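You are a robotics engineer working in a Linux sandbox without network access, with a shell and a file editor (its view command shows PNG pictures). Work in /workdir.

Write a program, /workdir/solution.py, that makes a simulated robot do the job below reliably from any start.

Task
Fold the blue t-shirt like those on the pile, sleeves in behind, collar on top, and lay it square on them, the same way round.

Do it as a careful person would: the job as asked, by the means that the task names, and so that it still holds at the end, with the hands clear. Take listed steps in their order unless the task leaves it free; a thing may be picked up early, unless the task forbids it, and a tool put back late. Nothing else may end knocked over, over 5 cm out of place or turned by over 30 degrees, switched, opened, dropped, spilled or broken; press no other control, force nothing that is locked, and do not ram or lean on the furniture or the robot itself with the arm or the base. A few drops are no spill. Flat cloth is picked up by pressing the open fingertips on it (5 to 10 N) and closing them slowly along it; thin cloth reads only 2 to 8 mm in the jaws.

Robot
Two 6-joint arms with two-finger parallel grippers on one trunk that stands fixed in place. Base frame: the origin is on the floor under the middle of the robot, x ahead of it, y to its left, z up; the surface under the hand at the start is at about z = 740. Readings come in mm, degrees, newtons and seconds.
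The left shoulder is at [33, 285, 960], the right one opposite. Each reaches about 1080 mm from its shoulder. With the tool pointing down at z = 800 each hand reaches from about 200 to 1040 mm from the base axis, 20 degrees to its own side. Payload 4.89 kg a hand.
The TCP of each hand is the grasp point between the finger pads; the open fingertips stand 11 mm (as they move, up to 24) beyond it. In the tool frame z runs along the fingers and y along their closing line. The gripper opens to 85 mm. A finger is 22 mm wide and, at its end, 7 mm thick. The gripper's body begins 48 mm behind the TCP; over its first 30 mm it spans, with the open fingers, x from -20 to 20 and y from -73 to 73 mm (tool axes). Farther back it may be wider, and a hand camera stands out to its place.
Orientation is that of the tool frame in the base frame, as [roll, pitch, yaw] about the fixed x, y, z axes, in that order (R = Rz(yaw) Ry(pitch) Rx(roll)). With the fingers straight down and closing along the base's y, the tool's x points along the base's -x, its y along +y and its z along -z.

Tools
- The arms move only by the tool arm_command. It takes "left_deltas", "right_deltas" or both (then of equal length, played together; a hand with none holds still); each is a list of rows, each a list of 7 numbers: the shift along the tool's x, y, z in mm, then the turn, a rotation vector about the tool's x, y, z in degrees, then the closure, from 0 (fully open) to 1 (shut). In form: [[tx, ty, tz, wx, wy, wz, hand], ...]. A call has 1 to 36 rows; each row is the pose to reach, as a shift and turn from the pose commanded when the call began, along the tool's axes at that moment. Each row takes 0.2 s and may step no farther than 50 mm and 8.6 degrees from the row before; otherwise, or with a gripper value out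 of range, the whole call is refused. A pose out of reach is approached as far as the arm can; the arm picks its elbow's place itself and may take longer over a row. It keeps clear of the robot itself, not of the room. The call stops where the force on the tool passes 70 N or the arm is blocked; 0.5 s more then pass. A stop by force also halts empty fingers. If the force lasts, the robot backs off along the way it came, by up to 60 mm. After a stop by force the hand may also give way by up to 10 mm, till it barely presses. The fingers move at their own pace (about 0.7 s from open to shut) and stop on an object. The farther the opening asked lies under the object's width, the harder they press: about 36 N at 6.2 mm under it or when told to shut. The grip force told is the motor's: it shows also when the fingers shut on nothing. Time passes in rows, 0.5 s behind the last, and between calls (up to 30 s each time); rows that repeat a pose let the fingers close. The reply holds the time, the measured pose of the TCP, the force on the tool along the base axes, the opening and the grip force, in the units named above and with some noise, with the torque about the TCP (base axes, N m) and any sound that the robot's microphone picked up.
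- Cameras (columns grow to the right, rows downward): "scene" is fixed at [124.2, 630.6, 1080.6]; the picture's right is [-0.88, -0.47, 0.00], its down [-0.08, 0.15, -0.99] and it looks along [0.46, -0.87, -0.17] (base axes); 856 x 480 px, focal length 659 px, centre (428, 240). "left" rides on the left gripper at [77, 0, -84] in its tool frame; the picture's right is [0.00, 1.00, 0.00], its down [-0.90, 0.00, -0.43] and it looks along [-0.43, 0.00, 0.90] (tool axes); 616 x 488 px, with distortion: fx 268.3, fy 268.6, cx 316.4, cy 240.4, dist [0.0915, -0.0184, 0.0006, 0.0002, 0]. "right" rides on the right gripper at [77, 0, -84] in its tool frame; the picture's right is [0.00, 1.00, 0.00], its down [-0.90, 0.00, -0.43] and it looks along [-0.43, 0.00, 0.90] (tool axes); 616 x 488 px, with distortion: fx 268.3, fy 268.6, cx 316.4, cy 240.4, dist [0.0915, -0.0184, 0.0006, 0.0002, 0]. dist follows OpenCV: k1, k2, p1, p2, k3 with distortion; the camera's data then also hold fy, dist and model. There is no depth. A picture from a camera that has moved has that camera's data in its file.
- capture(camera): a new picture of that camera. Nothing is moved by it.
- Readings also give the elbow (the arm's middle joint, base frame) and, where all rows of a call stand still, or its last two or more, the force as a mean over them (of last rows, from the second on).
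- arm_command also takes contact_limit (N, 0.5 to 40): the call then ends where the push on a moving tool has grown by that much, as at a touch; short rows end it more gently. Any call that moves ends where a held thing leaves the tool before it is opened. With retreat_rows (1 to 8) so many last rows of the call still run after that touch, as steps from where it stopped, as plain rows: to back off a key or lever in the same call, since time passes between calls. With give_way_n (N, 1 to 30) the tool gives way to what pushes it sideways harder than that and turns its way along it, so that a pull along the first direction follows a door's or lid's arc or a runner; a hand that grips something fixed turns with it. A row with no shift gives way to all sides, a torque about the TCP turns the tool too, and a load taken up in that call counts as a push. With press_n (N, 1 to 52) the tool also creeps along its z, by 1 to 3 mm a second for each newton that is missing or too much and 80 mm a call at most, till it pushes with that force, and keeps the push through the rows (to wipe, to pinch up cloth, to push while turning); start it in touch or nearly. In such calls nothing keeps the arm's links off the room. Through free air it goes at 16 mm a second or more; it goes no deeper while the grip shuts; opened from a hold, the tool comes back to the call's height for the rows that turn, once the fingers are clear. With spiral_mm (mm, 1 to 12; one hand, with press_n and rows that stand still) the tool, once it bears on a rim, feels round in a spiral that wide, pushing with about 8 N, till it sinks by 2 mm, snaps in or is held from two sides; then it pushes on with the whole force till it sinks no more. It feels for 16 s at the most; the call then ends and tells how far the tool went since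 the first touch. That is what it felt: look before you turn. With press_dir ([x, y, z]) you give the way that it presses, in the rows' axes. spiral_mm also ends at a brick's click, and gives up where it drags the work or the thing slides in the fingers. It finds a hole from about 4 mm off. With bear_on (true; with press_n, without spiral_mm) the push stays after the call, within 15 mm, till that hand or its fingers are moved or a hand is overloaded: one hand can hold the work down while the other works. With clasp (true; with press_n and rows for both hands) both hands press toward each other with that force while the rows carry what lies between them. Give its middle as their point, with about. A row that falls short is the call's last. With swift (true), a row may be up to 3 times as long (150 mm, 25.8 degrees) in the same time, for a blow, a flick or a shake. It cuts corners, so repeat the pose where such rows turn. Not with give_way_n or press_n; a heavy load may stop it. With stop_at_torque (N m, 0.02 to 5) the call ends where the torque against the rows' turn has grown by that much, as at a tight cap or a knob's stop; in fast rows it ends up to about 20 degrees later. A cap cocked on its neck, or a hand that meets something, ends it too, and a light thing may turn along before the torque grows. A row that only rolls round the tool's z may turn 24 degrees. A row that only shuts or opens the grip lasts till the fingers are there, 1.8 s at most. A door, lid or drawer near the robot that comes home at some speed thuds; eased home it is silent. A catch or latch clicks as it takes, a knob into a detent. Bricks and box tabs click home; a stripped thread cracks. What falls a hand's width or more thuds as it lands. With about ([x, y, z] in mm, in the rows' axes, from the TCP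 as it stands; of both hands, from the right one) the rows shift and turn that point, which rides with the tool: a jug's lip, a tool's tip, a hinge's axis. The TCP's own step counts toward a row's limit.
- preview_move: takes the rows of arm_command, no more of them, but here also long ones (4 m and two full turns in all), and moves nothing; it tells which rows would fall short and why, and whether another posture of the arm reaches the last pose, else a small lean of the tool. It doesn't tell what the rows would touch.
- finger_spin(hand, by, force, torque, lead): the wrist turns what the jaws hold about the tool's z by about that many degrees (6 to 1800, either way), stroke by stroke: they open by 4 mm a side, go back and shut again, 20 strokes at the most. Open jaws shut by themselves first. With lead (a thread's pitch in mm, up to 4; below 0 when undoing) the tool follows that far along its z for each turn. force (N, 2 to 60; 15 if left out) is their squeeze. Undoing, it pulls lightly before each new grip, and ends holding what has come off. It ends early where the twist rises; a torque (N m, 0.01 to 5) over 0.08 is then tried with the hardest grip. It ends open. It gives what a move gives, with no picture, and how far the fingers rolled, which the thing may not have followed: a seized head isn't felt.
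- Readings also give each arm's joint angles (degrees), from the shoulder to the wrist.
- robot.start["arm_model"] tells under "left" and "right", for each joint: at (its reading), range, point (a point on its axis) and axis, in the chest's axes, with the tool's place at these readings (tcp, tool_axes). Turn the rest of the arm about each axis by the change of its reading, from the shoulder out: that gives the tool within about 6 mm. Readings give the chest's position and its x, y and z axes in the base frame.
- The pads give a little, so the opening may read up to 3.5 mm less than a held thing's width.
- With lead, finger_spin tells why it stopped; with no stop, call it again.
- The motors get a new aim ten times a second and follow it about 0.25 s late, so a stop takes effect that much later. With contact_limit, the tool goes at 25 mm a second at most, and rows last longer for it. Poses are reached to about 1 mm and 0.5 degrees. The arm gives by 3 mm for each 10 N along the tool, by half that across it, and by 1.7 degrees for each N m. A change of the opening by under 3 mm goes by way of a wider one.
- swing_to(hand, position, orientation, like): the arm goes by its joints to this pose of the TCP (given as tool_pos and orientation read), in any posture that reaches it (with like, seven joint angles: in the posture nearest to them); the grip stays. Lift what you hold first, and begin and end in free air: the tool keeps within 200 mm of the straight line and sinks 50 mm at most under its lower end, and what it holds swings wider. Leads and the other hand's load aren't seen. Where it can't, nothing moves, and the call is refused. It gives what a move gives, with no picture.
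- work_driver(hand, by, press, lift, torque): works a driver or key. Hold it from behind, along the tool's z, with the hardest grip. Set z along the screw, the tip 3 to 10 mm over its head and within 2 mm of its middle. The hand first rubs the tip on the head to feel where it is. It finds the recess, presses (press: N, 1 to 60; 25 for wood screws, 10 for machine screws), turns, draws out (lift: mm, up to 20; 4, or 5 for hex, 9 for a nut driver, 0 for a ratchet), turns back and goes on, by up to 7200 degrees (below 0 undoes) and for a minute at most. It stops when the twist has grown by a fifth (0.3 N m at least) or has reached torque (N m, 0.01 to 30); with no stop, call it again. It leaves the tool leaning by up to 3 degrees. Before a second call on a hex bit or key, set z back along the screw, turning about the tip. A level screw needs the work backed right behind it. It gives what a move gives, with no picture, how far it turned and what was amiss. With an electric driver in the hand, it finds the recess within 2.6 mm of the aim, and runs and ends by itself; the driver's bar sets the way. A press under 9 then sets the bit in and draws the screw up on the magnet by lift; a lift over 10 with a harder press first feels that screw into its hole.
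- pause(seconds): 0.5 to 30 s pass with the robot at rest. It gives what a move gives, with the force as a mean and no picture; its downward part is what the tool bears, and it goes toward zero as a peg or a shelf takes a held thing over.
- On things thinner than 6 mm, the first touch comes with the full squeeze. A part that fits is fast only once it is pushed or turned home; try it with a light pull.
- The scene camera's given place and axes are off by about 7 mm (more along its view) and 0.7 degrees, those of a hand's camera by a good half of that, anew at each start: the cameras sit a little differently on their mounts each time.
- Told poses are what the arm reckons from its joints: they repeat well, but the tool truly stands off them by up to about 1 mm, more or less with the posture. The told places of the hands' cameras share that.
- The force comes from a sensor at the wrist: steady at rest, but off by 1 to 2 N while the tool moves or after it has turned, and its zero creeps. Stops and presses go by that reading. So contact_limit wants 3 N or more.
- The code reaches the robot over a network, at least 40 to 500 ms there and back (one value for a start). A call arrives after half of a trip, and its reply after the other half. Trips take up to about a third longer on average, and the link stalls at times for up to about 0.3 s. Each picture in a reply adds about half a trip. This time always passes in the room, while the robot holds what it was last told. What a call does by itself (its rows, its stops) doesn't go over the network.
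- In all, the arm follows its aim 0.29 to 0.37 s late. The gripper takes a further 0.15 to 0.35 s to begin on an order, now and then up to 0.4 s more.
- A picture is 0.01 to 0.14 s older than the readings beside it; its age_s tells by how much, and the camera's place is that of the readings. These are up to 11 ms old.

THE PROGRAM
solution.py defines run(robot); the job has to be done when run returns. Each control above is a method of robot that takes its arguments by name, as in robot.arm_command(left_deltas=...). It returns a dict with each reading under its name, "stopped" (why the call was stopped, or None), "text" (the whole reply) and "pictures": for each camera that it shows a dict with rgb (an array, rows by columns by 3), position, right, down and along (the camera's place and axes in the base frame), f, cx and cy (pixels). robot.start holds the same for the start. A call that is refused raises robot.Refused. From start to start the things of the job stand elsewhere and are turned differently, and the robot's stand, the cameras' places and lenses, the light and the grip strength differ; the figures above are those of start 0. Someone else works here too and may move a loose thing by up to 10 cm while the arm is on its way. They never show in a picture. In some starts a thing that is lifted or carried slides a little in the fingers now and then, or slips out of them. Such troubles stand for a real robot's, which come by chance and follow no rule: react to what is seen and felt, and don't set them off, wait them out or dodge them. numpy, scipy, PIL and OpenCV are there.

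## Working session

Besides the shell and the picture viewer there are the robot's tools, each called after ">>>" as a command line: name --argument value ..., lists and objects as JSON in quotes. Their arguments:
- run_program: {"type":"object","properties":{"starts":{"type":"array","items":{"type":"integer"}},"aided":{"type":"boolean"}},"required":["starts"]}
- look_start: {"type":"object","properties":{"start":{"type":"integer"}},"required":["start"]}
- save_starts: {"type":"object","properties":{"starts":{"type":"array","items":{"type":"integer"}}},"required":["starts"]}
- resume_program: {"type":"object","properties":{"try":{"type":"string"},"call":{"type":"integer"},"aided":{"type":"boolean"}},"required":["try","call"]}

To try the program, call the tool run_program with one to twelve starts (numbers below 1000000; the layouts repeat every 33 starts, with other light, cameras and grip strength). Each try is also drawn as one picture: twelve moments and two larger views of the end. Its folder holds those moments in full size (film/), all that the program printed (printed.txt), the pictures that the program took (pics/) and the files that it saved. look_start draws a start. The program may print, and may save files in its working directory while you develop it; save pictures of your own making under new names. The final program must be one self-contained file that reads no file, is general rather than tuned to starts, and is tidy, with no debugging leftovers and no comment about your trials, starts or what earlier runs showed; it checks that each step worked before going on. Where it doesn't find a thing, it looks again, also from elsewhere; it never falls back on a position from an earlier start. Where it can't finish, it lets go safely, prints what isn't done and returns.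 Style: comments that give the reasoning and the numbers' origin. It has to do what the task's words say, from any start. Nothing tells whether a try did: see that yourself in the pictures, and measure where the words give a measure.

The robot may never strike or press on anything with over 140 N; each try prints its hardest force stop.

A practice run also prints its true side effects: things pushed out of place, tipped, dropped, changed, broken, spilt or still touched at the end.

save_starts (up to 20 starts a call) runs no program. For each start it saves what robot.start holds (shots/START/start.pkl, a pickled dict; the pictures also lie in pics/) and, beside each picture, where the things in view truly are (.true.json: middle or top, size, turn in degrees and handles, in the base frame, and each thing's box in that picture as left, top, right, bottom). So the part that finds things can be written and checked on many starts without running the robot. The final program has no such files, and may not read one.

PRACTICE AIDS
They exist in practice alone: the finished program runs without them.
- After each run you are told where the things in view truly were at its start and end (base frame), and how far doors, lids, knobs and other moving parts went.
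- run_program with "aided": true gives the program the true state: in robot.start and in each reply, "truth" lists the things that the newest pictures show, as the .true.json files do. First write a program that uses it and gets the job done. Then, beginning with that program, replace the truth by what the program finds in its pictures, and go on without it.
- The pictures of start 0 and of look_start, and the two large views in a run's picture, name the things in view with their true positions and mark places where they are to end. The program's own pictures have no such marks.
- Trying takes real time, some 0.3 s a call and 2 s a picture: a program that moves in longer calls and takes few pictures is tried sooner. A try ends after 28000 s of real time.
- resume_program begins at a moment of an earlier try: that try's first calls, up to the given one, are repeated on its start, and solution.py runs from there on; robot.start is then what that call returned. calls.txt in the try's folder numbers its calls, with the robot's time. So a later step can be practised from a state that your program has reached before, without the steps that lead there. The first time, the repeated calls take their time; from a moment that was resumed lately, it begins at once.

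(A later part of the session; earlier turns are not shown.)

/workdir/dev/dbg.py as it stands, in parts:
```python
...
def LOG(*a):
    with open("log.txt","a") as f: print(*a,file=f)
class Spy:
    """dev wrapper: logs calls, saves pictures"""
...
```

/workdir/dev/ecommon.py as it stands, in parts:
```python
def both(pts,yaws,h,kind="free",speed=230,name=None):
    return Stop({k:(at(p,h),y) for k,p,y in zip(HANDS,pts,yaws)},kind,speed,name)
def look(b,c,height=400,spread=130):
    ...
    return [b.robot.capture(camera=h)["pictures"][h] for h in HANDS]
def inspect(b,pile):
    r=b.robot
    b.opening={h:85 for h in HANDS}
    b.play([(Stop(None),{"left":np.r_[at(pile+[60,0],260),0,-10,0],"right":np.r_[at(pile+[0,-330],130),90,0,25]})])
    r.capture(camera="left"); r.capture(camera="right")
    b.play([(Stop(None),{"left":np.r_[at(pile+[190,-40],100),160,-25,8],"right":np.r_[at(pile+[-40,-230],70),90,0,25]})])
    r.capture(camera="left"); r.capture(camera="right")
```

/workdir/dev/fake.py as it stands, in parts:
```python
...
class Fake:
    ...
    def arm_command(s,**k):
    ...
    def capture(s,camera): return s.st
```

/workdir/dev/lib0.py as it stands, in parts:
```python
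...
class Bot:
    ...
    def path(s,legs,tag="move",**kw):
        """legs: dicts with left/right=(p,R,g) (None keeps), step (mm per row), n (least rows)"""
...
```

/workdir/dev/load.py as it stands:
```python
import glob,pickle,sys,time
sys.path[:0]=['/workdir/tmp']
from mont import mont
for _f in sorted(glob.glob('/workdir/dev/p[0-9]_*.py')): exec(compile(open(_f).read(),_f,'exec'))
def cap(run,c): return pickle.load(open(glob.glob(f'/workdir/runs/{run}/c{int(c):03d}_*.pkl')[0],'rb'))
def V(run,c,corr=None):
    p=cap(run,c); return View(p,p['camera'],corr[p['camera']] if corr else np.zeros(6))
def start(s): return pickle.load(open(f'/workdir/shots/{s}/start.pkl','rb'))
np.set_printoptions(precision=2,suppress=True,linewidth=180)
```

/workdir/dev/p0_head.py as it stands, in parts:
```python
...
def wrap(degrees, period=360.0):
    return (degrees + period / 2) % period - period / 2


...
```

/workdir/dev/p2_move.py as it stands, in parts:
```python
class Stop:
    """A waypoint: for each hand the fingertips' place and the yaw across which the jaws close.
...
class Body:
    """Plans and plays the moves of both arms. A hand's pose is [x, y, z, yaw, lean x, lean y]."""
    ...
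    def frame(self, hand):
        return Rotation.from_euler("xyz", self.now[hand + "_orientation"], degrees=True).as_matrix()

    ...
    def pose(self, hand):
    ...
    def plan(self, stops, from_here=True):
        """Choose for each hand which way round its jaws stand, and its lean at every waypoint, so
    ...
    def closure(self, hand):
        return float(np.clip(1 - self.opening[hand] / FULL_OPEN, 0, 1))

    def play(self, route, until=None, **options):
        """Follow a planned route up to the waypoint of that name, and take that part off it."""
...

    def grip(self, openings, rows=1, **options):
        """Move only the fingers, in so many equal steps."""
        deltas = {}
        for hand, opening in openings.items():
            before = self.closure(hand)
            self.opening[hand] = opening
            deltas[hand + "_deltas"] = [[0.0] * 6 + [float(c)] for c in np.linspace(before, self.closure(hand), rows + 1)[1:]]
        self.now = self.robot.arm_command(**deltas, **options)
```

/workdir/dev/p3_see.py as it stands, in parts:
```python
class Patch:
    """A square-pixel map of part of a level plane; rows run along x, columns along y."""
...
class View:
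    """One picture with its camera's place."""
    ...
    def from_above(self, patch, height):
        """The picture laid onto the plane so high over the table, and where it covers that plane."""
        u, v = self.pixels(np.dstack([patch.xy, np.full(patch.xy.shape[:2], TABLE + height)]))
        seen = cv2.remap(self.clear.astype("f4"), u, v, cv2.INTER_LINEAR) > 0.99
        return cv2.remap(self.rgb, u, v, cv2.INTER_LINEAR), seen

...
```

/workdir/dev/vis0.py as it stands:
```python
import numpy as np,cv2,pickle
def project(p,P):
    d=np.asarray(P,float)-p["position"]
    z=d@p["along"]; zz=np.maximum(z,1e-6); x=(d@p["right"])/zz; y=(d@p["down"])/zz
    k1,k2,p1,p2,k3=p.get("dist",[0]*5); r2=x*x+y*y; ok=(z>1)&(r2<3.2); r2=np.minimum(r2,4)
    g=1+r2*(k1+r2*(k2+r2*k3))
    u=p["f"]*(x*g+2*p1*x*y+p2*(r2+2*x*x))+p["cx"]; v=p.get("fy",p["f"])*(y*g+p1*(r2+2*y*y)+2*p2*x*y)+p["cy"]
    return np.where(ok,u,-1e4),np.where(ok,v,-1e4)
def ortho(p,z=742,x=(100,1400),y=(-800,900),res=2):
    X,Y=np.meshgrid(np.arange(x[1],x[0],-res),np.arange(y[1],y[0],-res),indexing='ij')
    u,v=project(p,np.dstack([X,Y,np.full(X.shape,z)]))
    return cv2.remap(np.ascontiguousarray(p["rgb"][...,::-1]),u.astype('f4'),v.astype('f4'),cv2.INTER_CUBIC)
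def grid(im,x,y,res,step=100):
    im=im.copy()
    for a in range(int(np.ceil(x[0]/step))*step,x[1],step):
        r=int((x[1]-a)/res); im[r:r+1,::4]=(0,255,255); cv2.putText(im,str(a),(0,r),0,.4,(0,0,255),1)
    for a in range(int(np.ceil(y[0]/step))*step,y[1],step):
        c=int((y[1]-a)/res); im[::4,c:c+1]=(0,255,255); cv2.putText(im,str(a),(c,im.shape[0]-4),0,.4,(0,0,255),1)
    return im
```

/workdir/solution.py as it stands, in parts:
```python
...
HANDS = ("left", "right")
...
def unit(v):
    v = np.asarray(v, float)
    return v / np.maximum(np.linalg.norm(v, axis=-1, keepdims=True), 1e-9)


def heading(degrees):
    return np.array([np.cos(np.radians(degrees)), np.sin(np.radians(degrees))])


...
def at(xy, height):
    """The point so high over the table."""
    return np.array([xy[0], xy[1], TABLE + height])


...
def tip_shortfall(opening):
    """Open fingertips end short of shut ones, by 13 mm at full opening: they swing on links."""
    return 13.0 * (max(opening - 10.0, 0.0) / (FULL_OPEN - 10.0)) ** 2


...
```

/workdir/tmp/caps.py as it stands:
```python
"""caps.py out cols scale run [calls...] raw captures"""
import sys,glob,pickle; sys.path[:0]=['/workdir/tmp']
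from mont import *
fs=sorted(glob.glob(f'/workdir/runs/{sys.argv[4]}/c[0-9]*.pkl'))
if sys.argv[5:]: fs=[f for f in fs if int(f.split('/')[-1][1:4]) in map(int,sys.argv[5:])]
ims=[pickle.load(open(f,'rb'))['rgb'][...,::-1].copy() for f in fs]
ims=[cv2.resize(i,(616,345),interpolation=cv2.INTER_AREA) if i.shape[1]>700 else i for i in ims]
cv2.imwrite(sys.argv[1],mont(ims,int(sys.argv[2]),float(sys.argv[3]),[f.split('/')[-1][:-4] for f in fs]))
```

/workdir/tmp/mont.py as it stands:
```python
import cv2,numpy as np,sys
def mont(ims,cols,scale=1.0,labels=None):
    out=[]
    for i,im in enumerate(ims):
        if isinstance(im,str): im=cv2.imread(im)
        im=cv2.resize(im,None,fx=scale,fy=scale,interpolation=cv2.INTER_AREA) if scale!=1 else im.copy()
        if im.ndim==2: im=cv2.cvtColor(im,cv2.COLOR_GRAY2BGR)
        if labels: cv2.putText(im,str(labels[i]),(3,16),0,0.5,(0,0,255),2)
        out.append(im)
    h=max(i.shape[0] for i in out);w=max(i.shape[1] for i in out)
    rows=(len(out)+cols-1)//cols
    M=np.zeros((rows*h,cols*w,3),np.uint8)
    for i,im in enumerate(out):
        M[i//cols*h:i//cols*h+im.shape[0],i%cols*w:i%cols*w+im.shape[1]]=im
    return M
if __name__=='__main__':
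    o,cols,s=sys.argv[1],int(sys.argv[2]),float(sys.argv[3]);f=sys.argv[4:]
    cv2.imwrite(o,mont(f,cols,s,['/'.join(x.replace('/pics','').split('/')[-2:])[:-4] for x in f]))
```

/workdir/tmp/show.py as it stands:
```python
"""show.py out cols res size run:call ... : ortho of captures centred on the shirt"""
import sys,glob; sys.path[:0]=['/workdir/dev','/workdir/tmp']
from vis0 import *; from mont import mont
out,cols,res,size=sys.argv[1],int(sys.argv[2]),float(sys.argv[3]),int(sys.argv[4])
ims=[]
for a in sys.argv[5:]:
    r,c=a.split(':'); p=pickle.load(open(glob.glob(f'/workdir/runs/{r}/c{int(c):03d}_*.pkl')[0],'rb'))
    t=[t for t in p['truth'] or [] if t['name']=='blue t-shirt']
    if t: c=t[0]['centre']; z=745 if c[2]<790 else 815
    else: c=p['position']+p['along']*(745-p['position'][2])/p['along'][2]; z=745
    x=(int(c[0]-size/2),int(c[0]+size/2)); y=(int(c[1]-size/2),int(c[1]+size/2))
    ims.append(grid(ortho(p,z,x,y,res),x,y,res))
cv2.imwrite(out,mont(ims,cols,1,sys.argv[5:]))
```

View /workdir/tmp/a.png

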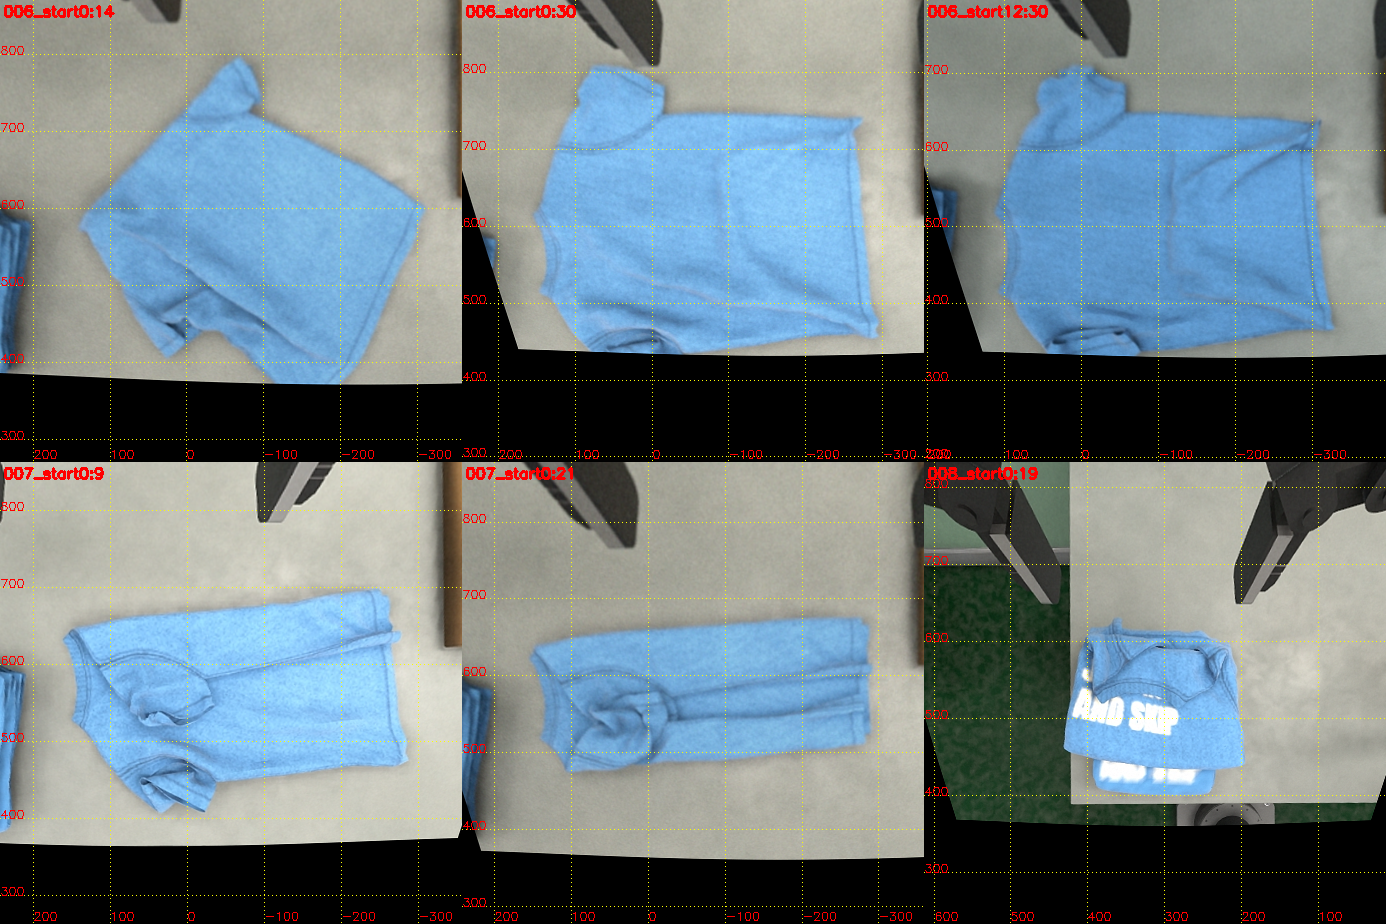

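```bash
cd /workdir/dev; python3 - <<'E'
s=open('p2_move.py').read()
old=s[s.index('    def grip(self'):]
new='''    def grip(self, openings, rows=1, shifts=None, **options):
        """Move the fingers in so many equal steps, while the hands make the given shifts (base axes)."""
        deltas = {}
        for hand, opening in openings.items():
            before = np.r_[np.zeros(6), self.closure(hand)]
            self.opening[hand] = opening
            shift = self.frame(hand).T @ shifts[hand] if shifts else np.zeros(3)
            deltas[hand + "_deltas"] = np.linspace(before, np.r_[shift, 0, 0, 0, self.closure(hand)], rows + 1)[1:].tolist()
        self.now = self.robot.arm_command(**deltas, **options)


'''
open('p2_move.py','w').write(s.replace(old,new))
E
cat >> ecommon.py <<'E'
def plan_log(b,stops):
    cost,route=b.plan(stops); LOG("plan",round(cost,1),[(s.name,[np.round(p[h][3:]).tolist() for h in p]) for s,p in route if s.name]); return cost,route
def fold(b,pts,ends,yaws,opening=42,lift=0.42,drop=10,rows=2,oneside=True,level=0,release=30):
    s=tip_shortfall(opening); best=None
    for o in (1,-1):
        P,E,Y=pts[::o],ends[::o],yaws[::o]
        stops=[both(P,Y,70,"pinch",name="over"),both(P,Y,level+3-s,"pinch",120,"down")]
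        for a in (45,90,135,180):
            k=(1-np.cos(np.radians(a)))/2
            stops.append(Stop({h:(at(p+(e-p)*k,drop*k+np.linalg.norm(e-p)*lift*np.sin(np.radians(a))),y) for h,p,e,y in zip(HANDS,P,E,Y)},"low",150,"a%d"%a))
        stops.append(both(E,Y,drop+70,"low",name="up"))
        cost,route=plan_log(b,stops)
        if best is None or cost<best[0]: best=(cost,route,P,E)
    cost,route,P,E=best
    b.opening={h:opening for h in HANDS}
    b.play(route,"over"); b.play(route,"down")
    b.grip({h:0 for h in HANDS},rows,{h:np.r_[unit(e-p)*opening/2*oneside,0] for h,p,e in zip(HANDS,P,E)},press_n=6)
    b.play(route,"a180"); b.robot.capture(camera="scene"); b.grip({h:release for h in HANDS}); b.play(route)
E
cat > e6.py <<'E'
def run(robot):
    r=Spy(robot); b=Body(r)
    O=np.array([561.,147]); phi=94.5; v=-heading(phi); u=heading(phi-90)
    P=[O+402*v+s*62*u for s in(1,-1)]; E=[O+62*v+s*62*u for s in(1,-1)]
    fold(b,P,E,[phi-90]*2,42,0.42,38,rows=4,level=4)
    look(b,O+110*v-[30,0],300,110); r.capture(camera="scene")
E
cat > mk.sh <<'E'
cd /workdir/dev; cat p[0-9]_*.py dbg.py ecommon.py $1 > ../solution.py
E
sh mk.sh e6.py; cd ../tmp; cat > dry.py <<'E'
import sys; sys.path[:0]=['/workdir','/workdir/dev']
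import solution,fake,numpy as np,os
if os.path.exists('log.txt'): os.remove('log.txt')
f=fake.Fake(int(sys.argv[1]) if sys.argv[1:] else 0,vars(solution)); solution.run(f)
print(''.join(l[:400] for l in open('log.txt') if l.startswith('plan')))
E
python3 dry.py
```

```text
plan 3.5 [('over', [[-176.0, 0.0, 0.0], [4.0, 16.0, 0.0]]), ('down', [[-176.0, 0.0, 0.0], [4.0, 16.0, 0.0]]), ('a45', [[-176.0, 0.0, 0.0], [4.0, 12.0, 0.0]]), ('a90', [[-176.0, -12.0, 0.0], [4.0, 12.0, 0.0]]), ('a135', [[-176.0, -12.0, 0.0], [4.0, 12.0, 0.0]]), ('a180', [[-176.0, -12.0, 0.0], [4.0, 12.0, 0.0]]), ('up', [[-176.0, -12.0, 0.0], [4.0, 12.0, 0.0]])]
plan 3.8 [('over', [[4.0, 8.0, 0.0], [5.0, -16.0, 0.0]]), ('down', [[4.0, 8.0, 0.0], [5.0, -16.0, 0.0]]), ('a45', [[4.0, 12.0, 0.0], [5.0, -12.0, -12.0]]), ('a90', [[4.0, 12.0, 0.0], [5.0, -12.0, -12.0]]), ('a135', [[4.0, 12.0, 0.0], [5.0, -12.0, -12.0]]), ('a180', [[4.0, 12.0, 0.0], [5.0, -12.0, -12.0]]), ('up', [[4.0, 12.0, 0.0], [5.0, -12.0, -12.0]])]
```

>>> resume_program --try "007_start0" --call 52 --aided true

```text
start 0: the program ran to its end; ended at 125 s after 13 calls; force stops 0; side effects: none; picture: runs/009_start0/film.png
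truly, at the start (base frame, mm): blue t-shirt middle [524.0, -29.0, 766.0], its own corners (two of the hem, then the upper outer ends) [[538.0, -41.0, 741.0], [527.0, 25.0, 741.0], [520.0, 66.0, 745.0], [559.0, -121.0, 741.0]], the middle of its top edge [565.0, 79.0, 741.0], 24% lying open; folded blue t-shirt middle [499.0, 308.0, 792.0], turned -93.0 degrees; folded blue t-shirt middle [503.0, 299.0, 771.0], turned -92.0 degrees; touch-up case middle [785.0, -445.0, 755.0], turned -90.0 degrees
truly, at the end (base frame, mm): blue t-shirt middle [571.0, 32.0, 755.0], its own corners (two of the hem, then the upper outer ends) [[595.0, 122.0, 791.0], [531.0, 141.0, 750.0], [558.0, 67.0, 764.0], [534.0, 45.0, 752.0]], the middle of its top edge [577.0, 141.0, 742.0], 24% lying open; folded blue t-shirt middle [499.0, 308.0, 792.0], turned -93.0 degrees; folded blue t-shirt middle [503.0, 299.0, 771.0], turned -92.0 degrees; folded blue t-shirt middle [508.0, 303.0, 750.0], turned -95.0 degrees
```

```bash
cd /workdir; cut -c1-200 runs/009_start0/log.txt | tail -14; python3 tmp/show.py tmp/a.png 2 0.8 400 009_start0:11 009_start0:12; python3 tmp/caps.py tmp/b.png 2 1 009_start0 7 13; python3 tmp/mont.py tmp/c.png 1 1 tmp/a.png tmp/b.png
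```

```text
plan 4.1 [('over', [[4.0, 8.0, 0.0], [5.0, -16.0, 0.0]]), ('down', [[4.0, 8.0, 0.0], [5.0, -16.0, 0.0]]), ('a45', [[4.0, 12.0, 0.0], [5.0, -12.0, -12.0]]), ('a90', [[4.0, 12.0, 0.0], [5.0, -12.0, -12.
1 arm_c 21  t=106.0 w=2 |L p 652 -215 863 f -1.8 -3.1 -3.1 g 42.1 |R p 536 -248 862 f 0.0 0.9 -0.5 g 42.5
2 arm_c 3  t=107.2 w=3 |L p 654 -249 834 f -2.3 -3.1 -2.9 g 42.1 |R p 524 -258 833 f -0.2 0.8 -0.5 g 42.5
3 arm_c 4  t=108.7 w=5 |L p 655 -248 769 f -2.2 -2.8 -2.4 g 42.5 |R p 524 -259 768 f -0.6 1.0 -0.3 g 42.5
4 arm_c 4 {'press_n': 6} t=111.7 w=16 |L p 654 -228 768 f -3.6 -3.9 9.2 g 6.1 |R p 524 -237 768 f -1.7 1.7 8.3 g 4.0
5 arm_c 17  t=115.8 w=33 |L p 631 91 797 f -2.2 -3.1 -4.1 g 4.7 |R p 498 80 797 f -0.1 0.5 -0.3 g 4.0
6 capture scene {'own_corners': [[611.0, 70.0, 795.0], [537.0, 71.0, 795.0], [558.0, 68.0, 761.0], [534.0, 45.0, 750.0]], 'neck': [576.0, 141.0, 742.0], 'lies_open': 0.24, 'top_z': 800.0}
7 arm_c 1  t=117.3 w=39 |L p 631 91 797 f -2.1 -2.9 -3.7 g 29.9 |R p 499 80 797 f -0.2 0.7 -0.4 g 29.9
8 arm_c 3  t=118.6 w=43 |L p 632 90 871 f -1.9 -2.4 -4.1 g 29.9 |R p 499 80 872 f -0.4 1.2 -0.9 g 29.9
9 arm_c 21  t=123.5 w=47 |L p 615 143 1050 f 0.4 -0.5 -1.0 g 85.3 |R p 605 -63 1049 f -0.2 -0.4 -0.4 g 85.3
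10 arm_c 2  t=124.7 w=47 |L p 614 147 1064 f 0.6 0.4 -0.7 g 85.3 |R p 614 -73 1064 f -0.1 -0.5 -0.2 g 85.3
11 capture left {'own_corners': [[595.0, 122.0, 791.0], [531.0, 141.0, 750.0], [558.0, 67.0, 764.0], [534.0, 45.0, 752.0]], 'neck': [577.0, 141.0, 742.0], 'lies_open': 0.24, 'top_z': 793.0}
12 capture right {'own_corners': [[595.0, 122.0, 791.0], [531.0, 141.0, 750.0], [558.0, 67.0, 764.0], [534.0, 45.0, 752.0]], 'neck': [577.0, 141.0, 742.0], 'lies_open': 0.24, 'top_z': 793.0}
13 capture scene {'own_corners': [[595.0, 122.0, 791.0], [531.0, 141.0, 750.0], [558.0, 67.0, 764.0], [534.0, 45.0, 752.0]], 'neck': [577.0, 141.0, 742.0], 'lies_open': 0.24, 'top_z': 793.0}
```

View /workdir/tmp/c.png

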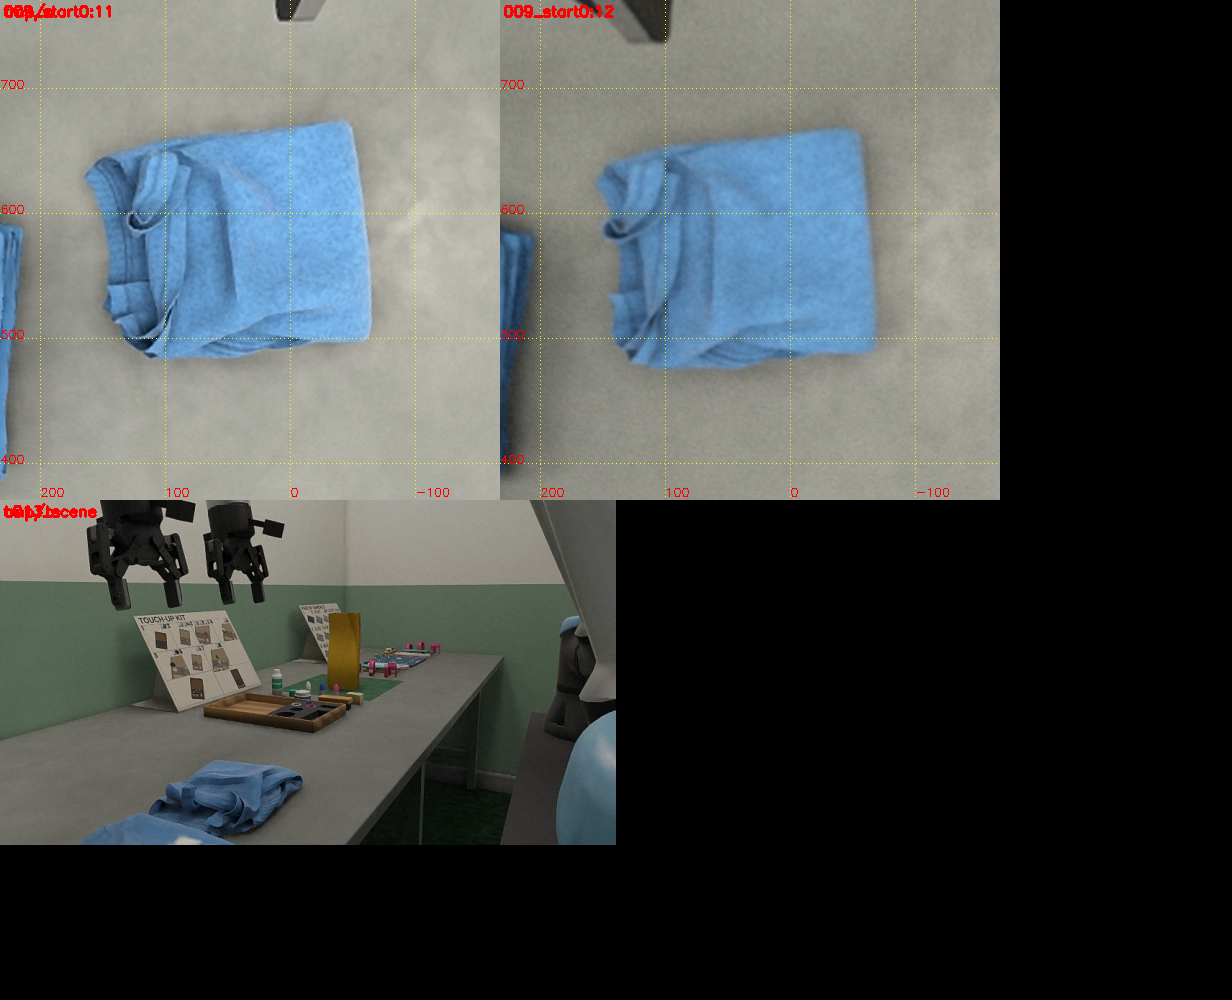

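```bash
cd /workdir/dev; tail -3 ../runs/009_start0/calls.txt; cat > e7.py <<'E'
def run(robot):
    r=Spy(robot); b=Body(r)
    pile=np.array([499.,308]); d=heading(-3); n=heading(87)
    b.ground=lambda xy:np.where((np.abs(xy-pile)<[125,105]).all(-1),805.,740.)
    O=np.array([561.,147]); phi=94.5; v=-heading(phi); u=heading(phi-90)
    op=46; inset=26; W=170; L=207; vs=(70,185)
    pts=[O+k*v-(W/2-inset+op/2)*u for k in vs]; held=[p+op/2*u for p in pts]; yaws=[phi]*2; y2=[-3]*2
    line=lambda s:[pile+(L/2-k)*d+s*n for k in vs]
    w=W-inset
    stops=[both(pts,yaws,90,"pinch",name="over"),both(pts,yaws,8-tip_shortfall(op),"pinch",120,"down"),
      both([p+.3*w*u for p in held],yaws,.68*w,"low",150),both([p+.8*w*u for p in held],yaws,w+20,"low",speed=150),both([p+.8*w*u for p in held],yaws,w+100,"low",speed=150,name="hang"),
      both(line(W/2+15),y2,w+95,"low",speed=180,name="above"),
      both(line(W/2+5),y2,w+62,"low",speed=100),both(line(W/2-.55*w),y2,62+.62*w,"low",speed=120,name="turn"),both(line(W/2-w),y2,62+15,"low",120,"laid"),both(line(W/2-w),y2,160,"low",name="up")]
    cost,route=plan_log(b,stops)
    b.opening={h:op for h in HANDS}
    b.play(route,"over"); b.play(route,"down"); b.grip({h:0 for h in HANDS},5,{h:np.r_[u*op/2,0] for h in HANDS},press_n=7)
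    for k in("hang","above","turn","laid"):
        b.play(route,k); r.capture(camera="scene")
    b.grip({h:30 for h in HANDS}); b.play(route)
    inspect(b,pile); r.capture(camera="scene")
E
sh mk.sh e7.py; cd ../tmp; python3 dry.py
```

```text
63 124.8 s capture
64 124.9 s capture
65 125.0 s capture
plan 13.1 [('over', [[-86.0, 0.0, 0.0], [95.0, -8.0, 0.0]]), ('down', [[-86.0, 0.0, 0.0], [95.0, -8.0, 0.0]]), ('hang', [[-86.0, 0.0, 0.0], [95.0, 0.0, 12.0]]), ('above', [[-183.0, -48.0, 36.0], [-3.0, 0.0, 24.0]]), ('turn', [[-183.0, -24.0, 36.0], [-3.0, 12.0, 12.0]]), ('laid', [[-183.0, -24.0, 24.0], [-3.0, 12.0, 0.0]]), ('up', [[-183.0, -24.0, 24.0], [-3.0, 12.0, 0.0]])]
```

>>> resume_program --try "009_start0" --call 65 --aided true

```text
start 0: the program ran to its end; ended at 162 s after 23 calls; force stops 0; side effects: none; picture: runs/010_start0/film.png
truly, at the start (base frame, mm): blue t-shirt middle [524.0, -29.0, 766.0], its own corners (two of the hem, then the upper outer ends) [[538.0, -41.0, 741.0], [527.0, 25.0, 741.0], [520.0, 66.0, 745.0], [559.0, -121.0, 741.0]], the middle of its top edge [565.0, 79.0, 741.0], 24% lying open; folded blue t-shirt middle [499.0, 308.0, 792.0], turned -93.0 degrees; folded blue t-shirt middle [503.0, 299.0, 771.0], turned -92.0 degrees; touch-up case middle [785.0, -445.0, 755.0], turned -90.0 degrees
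truly, at the end (base frame, mm): blue t-shirt middle [440.0, 303.0, 815.0], its own corners (two of the hem, then the upper outer ends) [[510.0, 294.0, 804.0], [558.0, 308.0, 824.0], [463.0, 350.0, 808.0], [431.0, 159.0, 749.0]], the middle of its top edge [456.0, 287.0, 803.0], 25% lying open; folded blue t-shirt middle [499.0, 308.0, 792.0], turned -93.0 degrees; folded blue t-shirt middle [503.0, 299.0, 771.0], turned -92.0 degrees; folded blue t-shirt middle [508.0, 303.0, 750.0], turned -95.0 degrees
```

```bash
cd /workdir; grep arm_c runs/010_start0/log.txt | cut -c1-200 | head -12; python3 tmp/caps.py tmp/b.png 3 0.8 010_start0
```

```text
1 arm_c 14  t=128.8 w=46 |L p 485 71 854 f -1.0 -2.0 -2.2 g 46.1 |R p 497 -43 854 f -2.1 4.7 -4.2 g 46.4
2 arm_c 5  t=130.5 w=50 |L p 486 70 771 f -1.4 -2.1 2.8 g 46.4 |R p 499 -43 772 f -0.6 6.1 4.3 g 47.2
3 arm_c 5 {'press_n': 7} t=132.2 w=57 |L p 507 72 772 f -4.8 -2.5 6.6 g 2.5 |R p 518 -41 772 f -7.6 4.5 10.2 g 3.6
4 arm_c 11  t=135.2 w=76 |L p 623 81 1004 f -1.2 -1.9 -2.9 g 2.5 |R p 632 -38 1003 f -2.6 5.4 -5.5 g 3.2
6 arm_c 20  t=140.0 w=110 |L p 560 374 994 f -0.3 -2.6 -5.2 g 2.5 |R p 438 374 1004 f -0.4 -0.6 -0.2 g 2.9
7 arm_c 2  t=141.1 w=117 |L p 555 393 991 f -0.7 -2.6 -5.3 g 2.5 |R p 423 402 1000 f -0.7 -1.0 0.4 g 2.9
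9 arm_c 7  t=143.3 w=134 |L p 541 299 909 f -0.5 -3.1 -4.8 g 2.5 |R p 413 313 914 f -0.4 0.0 -0.1 g 2.9
11 arm_c 6  t=145.3 w=148 |L p 540 238 837 f -1.8 -2.8 -4.1 g 2.5 |R p 410 254 842 f -0.2 1.9 2.2 g 2.9
13 arm_c 1  t=147.0 w=156 |L p 540 238 837 f -0.6 -3.4 -4.7 g 30.2 |R p 410 253 841 f -0.1 -0.1 0.1 g 29.9
14 arm_c 3  t=148.3 w=161 |L p 538 238 920 f -0.6 -2.7 -4.8 g 30.2 |R p 409 253 924 f -0.1 -0.1 -0.5 g 29.9
15 arm_c 20  t=153.0 w=164 |L p 557 290 998 f 0.2 -1.0 -2.5 g 85.3 |R p 476 39 900 f -2.0 4.0 -3.3 g 85.3
16 arm_c 7  t=155.1 w=165 |L p 563 308 1024 f -0.1 0.2 -0.8 g 85.3 |R p 500 -32 893 f -2.4 5.4 -4.4 g 85.3
```

View /workdir/tmp/b.png

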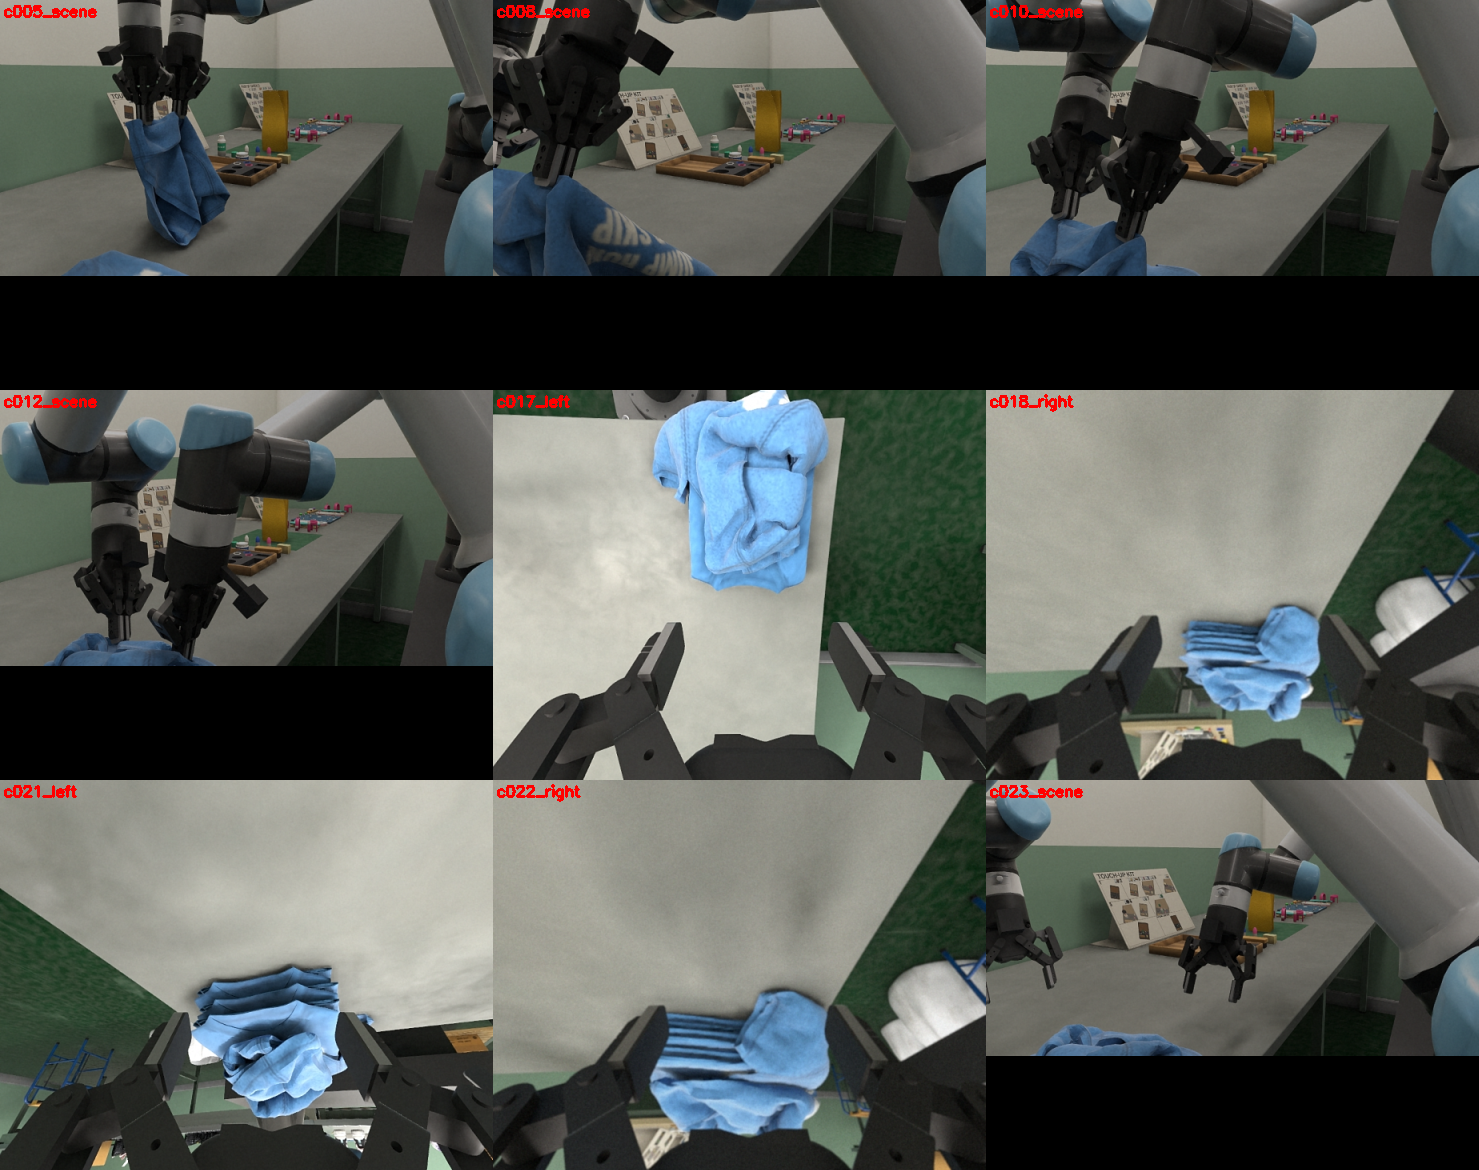

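```bash
cd /workdir/dev
python3 - <<'E'
s=open('ecommon.py').read()
a=s.index('def inspect'); z=s.index('def plan_log')
s=s[:a]+'''def inspect(b,pile):
    r=b.robot
    b.opening={h:85 for h in HANDS}
    Y=lambda h,y:b.pose(h)[3]+wrap(y-b.pose(h)[3],180)
    yl=Y("left",0)
    b.play([(Stop(None),{"left":np.r_[at(pile+60*heading(yl),260),yl,-10*heading(yl)],"right":np.r_[at(pile+[0,-230],110),90,0,35]})])
    r.capture(camera="left"); r.capture(camera="right")
    b.play([(Stop(None),{"left":np.r_[at(pile+[200,0],150),b.pose("left")[3],0,0]})])
    b.play([(Stop(None),{"left":np.r_[at(pile+[200,0],110),-175,-35,0],"right":np.r_[at(pile+[-140,-190],100),60,20,30]})])
    r.capture(camera="left"); r.capture(camera="right")
'''+s[z:]
open('ecommon.py','w').write(s)
E
cat > e8.py <<'E'
def run(robot):
    r=Spy(robot); b=Body(r)
    pile=np.array([499.,308]); d=heading(-3); n=heading(87)
    b.ground=lambda xy:np.where((np.abs(xy-pile)<[125,105]).all(-1),805.,740.)
    O=np.array([561.,147]); phi=94.5; v=-heading(phi); u=heading(phi-90)
    op=46; inset=32; W=125; L=207; w=205
    pts=[O+(L-inset+op/2)*v+s*W/2*u for s in(1,-1)]; held=[p-op/2*v for p in pts]; yaws=[phi-90]*2; y2=[87]*2
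    line=lambda s:[pile+s*d+k*W/2*n for k in(1,-1)]
    up=[p-.8*w*v for p in held]; c=(up[0]+up[1])/4+(pile+125*d)/2
    stops=[both(pts,yaws,90,"pinch",name="over"),both(pts,yaws,8-tip_shortfall(op),"pinch",120,"down"),
      both([p-.3*w*v for p in held],yaws,.68*w,"low",150),both(up,yaws,w+20,"low",speed=150),both(up,yaws,w+100,"low",speed=150,name="hang"),
      both([c+k*W/2*heading(45) for k in(1,-1)],[45,45],w+100,"low",180),
      both(line(125),y2,w+100,"low",speed=180,name="above"),
      both(line(115),y2,w+62,"low",speed=100),both(line(115-.55*w),y2,62+.62*w,"low",speed=120,name="turn"),both(line(115-w),y2,62+15,"low",120,"laid"),both(line(115-w),y2,160,"low",name="up")]
    cost,route=plan_log(b,stops)
    b.opening={h:op for h in HANDS}
    b.play(route,"over"); b.play(route,"down"); b.grip({h:0 for h in HANDS},7,{h:np.r_[-v*op/2,0] for h in HANDS},press_n=7)
    for k in("hang","above","turn","laid"):
        b.play(route,k); r.capture(camera="scene")
    b.grip({h:30 for h in HANDS}); b.play(route)
    inspect(b,pile); r.capture(camera="scene")
E
sh mk.sh e8.py; cd ../tmp; python3 dry.py
```

```text
  !! left spare [157.] spin [179.] [ 434.  311. 1019.]
  !! left spare [157.] spin [176.] [ 435.  308. 1024.]
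  !! left spare [178.] spin [176.] [ 454.  308. 1016.]
  !! left spare [220.] spin [177.] [ 491.  308. 1000.]
  !! left spare [262.] spin [177.] [529. 308. 985.]
  !! left spare [300.] spin [177.] [567. 308. 969.]
  !! left spare [332.] spin [178.] [605. 308. 953.]
  !! left spare [301.] spin [178.] [642. 308. 938.]
  !! left spare [266.] spin [178.] [680. 308. 922.]
  !! left spare [248.] spin [178.] [699. 308. 914.]
  !! left spare [92.] spin [-176.] [713. 308. 870.]
plan 4.3 [('over', [[-176.0, -8.0, 0.0], [4.0, 8.0, 0.0]]), ('down', [[-176.0, -8.0, 0.0], [4.0, 8.0, 0.0]]), ('hang', [[-176.0, -12.0, 0.0], [4.0, 12.0, 0.0]]), ('above', [[-93.0, 0.0, 0.0], [87.0, 0.0, 12.0]]), ('turn', [[-93.0, 0.0, 0.0], [87.0, 0.0, 0.0]]), ('laid', [[-93.0, 0.0, 0.0], [87.0, 0.0, 0.0]]), ('up', [[-93.0, 0.0, 0.0], [87.0, 0.0, 0.0]])]
```

>>> resume_program --try "009_start0" --call 65 --aided true

```text
start 0: the program ran to its end; ended at 158 s after 22 calls; force stops 0; side effects: none; picture: runs/011_start0/film.png
truly, at the start (base frame, mm): blue t-shirt middle [524.0, -29.0, 766.0], its own corners (two of the hem, then the upper outer ends) [[538.0, -41.0, 741.0], [527.0, 25.0, 741.0], [520.0, 66.0, 745.0], [559.0, -121.0, 741.0]], the middle of its top edge [565.0, 79.0, 741.0], 24% lying open; folded blue t-shirt middle [499.0, 308.0, 792.0], turned -93.0 degrees; folded blue t-shirt middle [503.0, 299.0, 771.0], turned -92.0 degrees; touch-up case middle [785.0, -445.0, 755.0], turned -90.0 degrees
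truly, at the end (base frame, mm): blue t-shirt middle [482.0, 313.0, 817.0], its own corners (two of the hem, then the upper outer ends) [[585.0, 412.0, 781.0], [549.0, 251.0, 808.0], [511.0, 309.0, 807.0], [534.0, 265.0, 815.0]], the middle of its top edge [599.0, 305.0, 804.0], 28% lying open; folded blue t-shirt middle [499.0, 308.0, 792.0], turned -93.0 degrees; folded blue t-shirt middle [503.0, 299.0, 771.0], turned -92.0 degrees; folded blue t-shirt middle [508.0, 303.0, 750.0], turned -95.0 degrees
```

```bash
cd /workdir; R=$(ls runs | tail -1); grep arm_c runs/$R/log.txt | cut -c1-160 | head -5; python3 tmp/caps.py tmp/b.png 3 0.8 $R
```

```text
1 arm_c 20  t=129.9 w=2 |L p 642 -23 877 f -1.8 -2.8 -4.1 g 46.1 |R p 522 -57 878 f 0.2 0.3 -0.2 g 46.4
2 arm_c 3  t=131.2 w=3 |L p 645 -46 853 f -1.5 -2.8 -2.9 g 46.1 |R p 511 -55 854 f 0.0 0.5 -0.5 g 46.4
3 arm_c 5  t=132.8 w=6 |L p 646 -45 770 f -3.0 -3.2 2.8 g 46.4 |R p 512 -54 770 f -0.3 -0.3 3.6 g 46.4
4 arm_c 7 {'press_n': 7} t=134.9 w=18 |L p 645 -24 772 f -2.9 -7.2 7.7 g 7.9 |R p 510 -33 772 f -0.2 -2.4 7.3 g 7.2
5 arm_c 14  t=138.4 w=35 |L p 629 143 1063 f -1.6 -3.1 -4.8 g 7.2 |R p 496 132 1065 f -0.1 0.9 -1.1 g 6.8
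```

View /workdir/tmp/b.png

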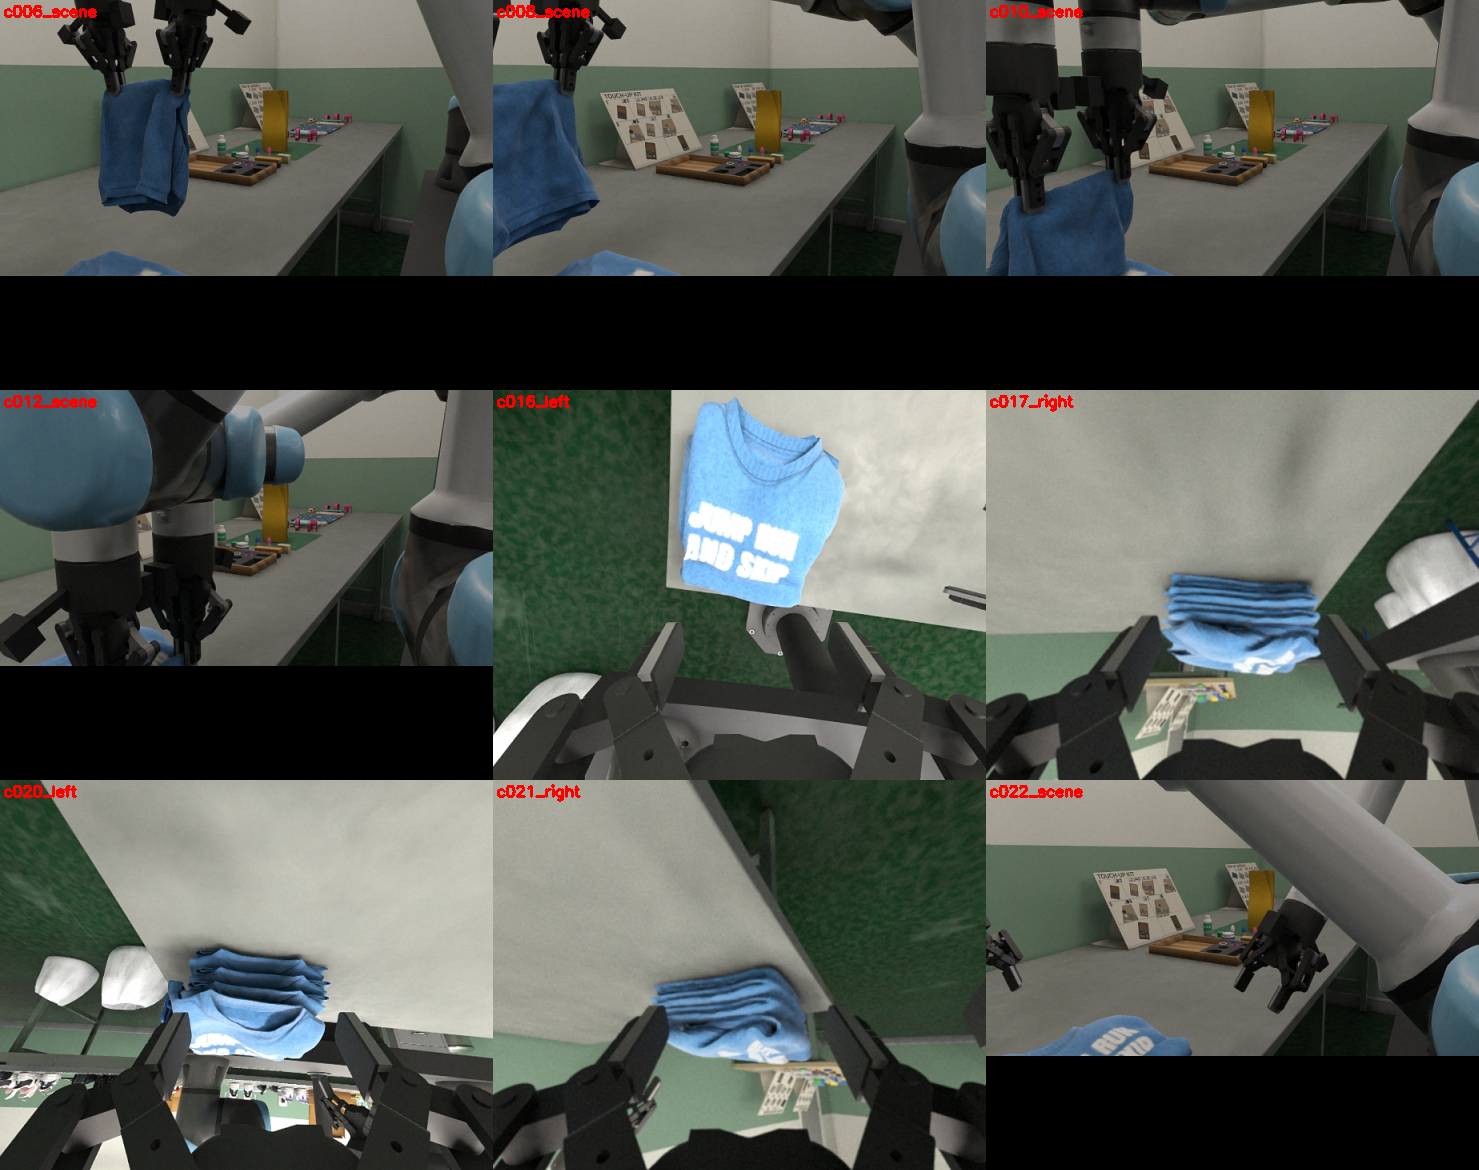

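```bash
cd /workdir; cat > tmp/fin.py <<'E'
"""fin.py out cols run:call ...: ortho at pile height with the true pile box"""
exec(open('/workdir/dev/load.py').read())
ims=[]
for a in sys.argv[3:]:
    r,c=a.split(':'); p=cap(r,c); v=View(p,p['camera'])
    t=[t for t in p['truth'] if t['name'].startswith('folded')]
    import re,json
    n=int(r.split('start')[1])%33
    t=max([t for f in glob.glob(f'/workdir/shots/{n}/pics/*.true.json') for t in json.load(open(f))['things'] if t['name'].startswith('folded')],key=lambda t:t['centre'][2])
    P=Patch(t['centre'],180,0.75); im=v.from_above(P,72)[0][...,::-1].copy()
    yaw=[t[k] for k in t if 'yaw' in k or 'turn' in k][0]; d=heading(yaw+90); w=heading(yaw)
    for g,col in((0,(0,0,255)),(15,(0,255,255))):
        box=np.array([t['centre'][:2]+a*(114.5+g)*d+b*(94.5+g)*w for a,b in((1,1),(1,-1),(-1,-1),(-1,1))])
        cv2.polylines(im,[np.rint((box-P.origin)[:,::-1]/P.step).astype('i4')],True,col,1)
    ims.append(im[::-1,::-1])
cv2.imwrite(sys.argv[1],mont(ims,int(sys.argv[2]),1,sys.argv[3:]))
E
python3 tmp/fin.py tmp/a.png 2 011_start0:16 011_start0:20; ls runs/011_start0/film; python3 - <<'E'
import cv2,glob
fs=sorted(glob.glob('/workdir/runs/011_start0/film/*'))
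print([(f.split('/')[-1],cv2.imread(f).shape) for f in fs[-3:]])
E
```

```text
00_125s.png
01_125s.png
02_133s.png
03_133s.png
04_139s.png
05_142s.png
06_145s.png
07_147s.png
08_156s.png
09_156s.png
10_158s.png
11_158s.png
[('09_156s.png', (400, 640, 3)), ('10_158s.png', (400, 640, 3)), ('11_158s.png', (400, 640, 3))]
```

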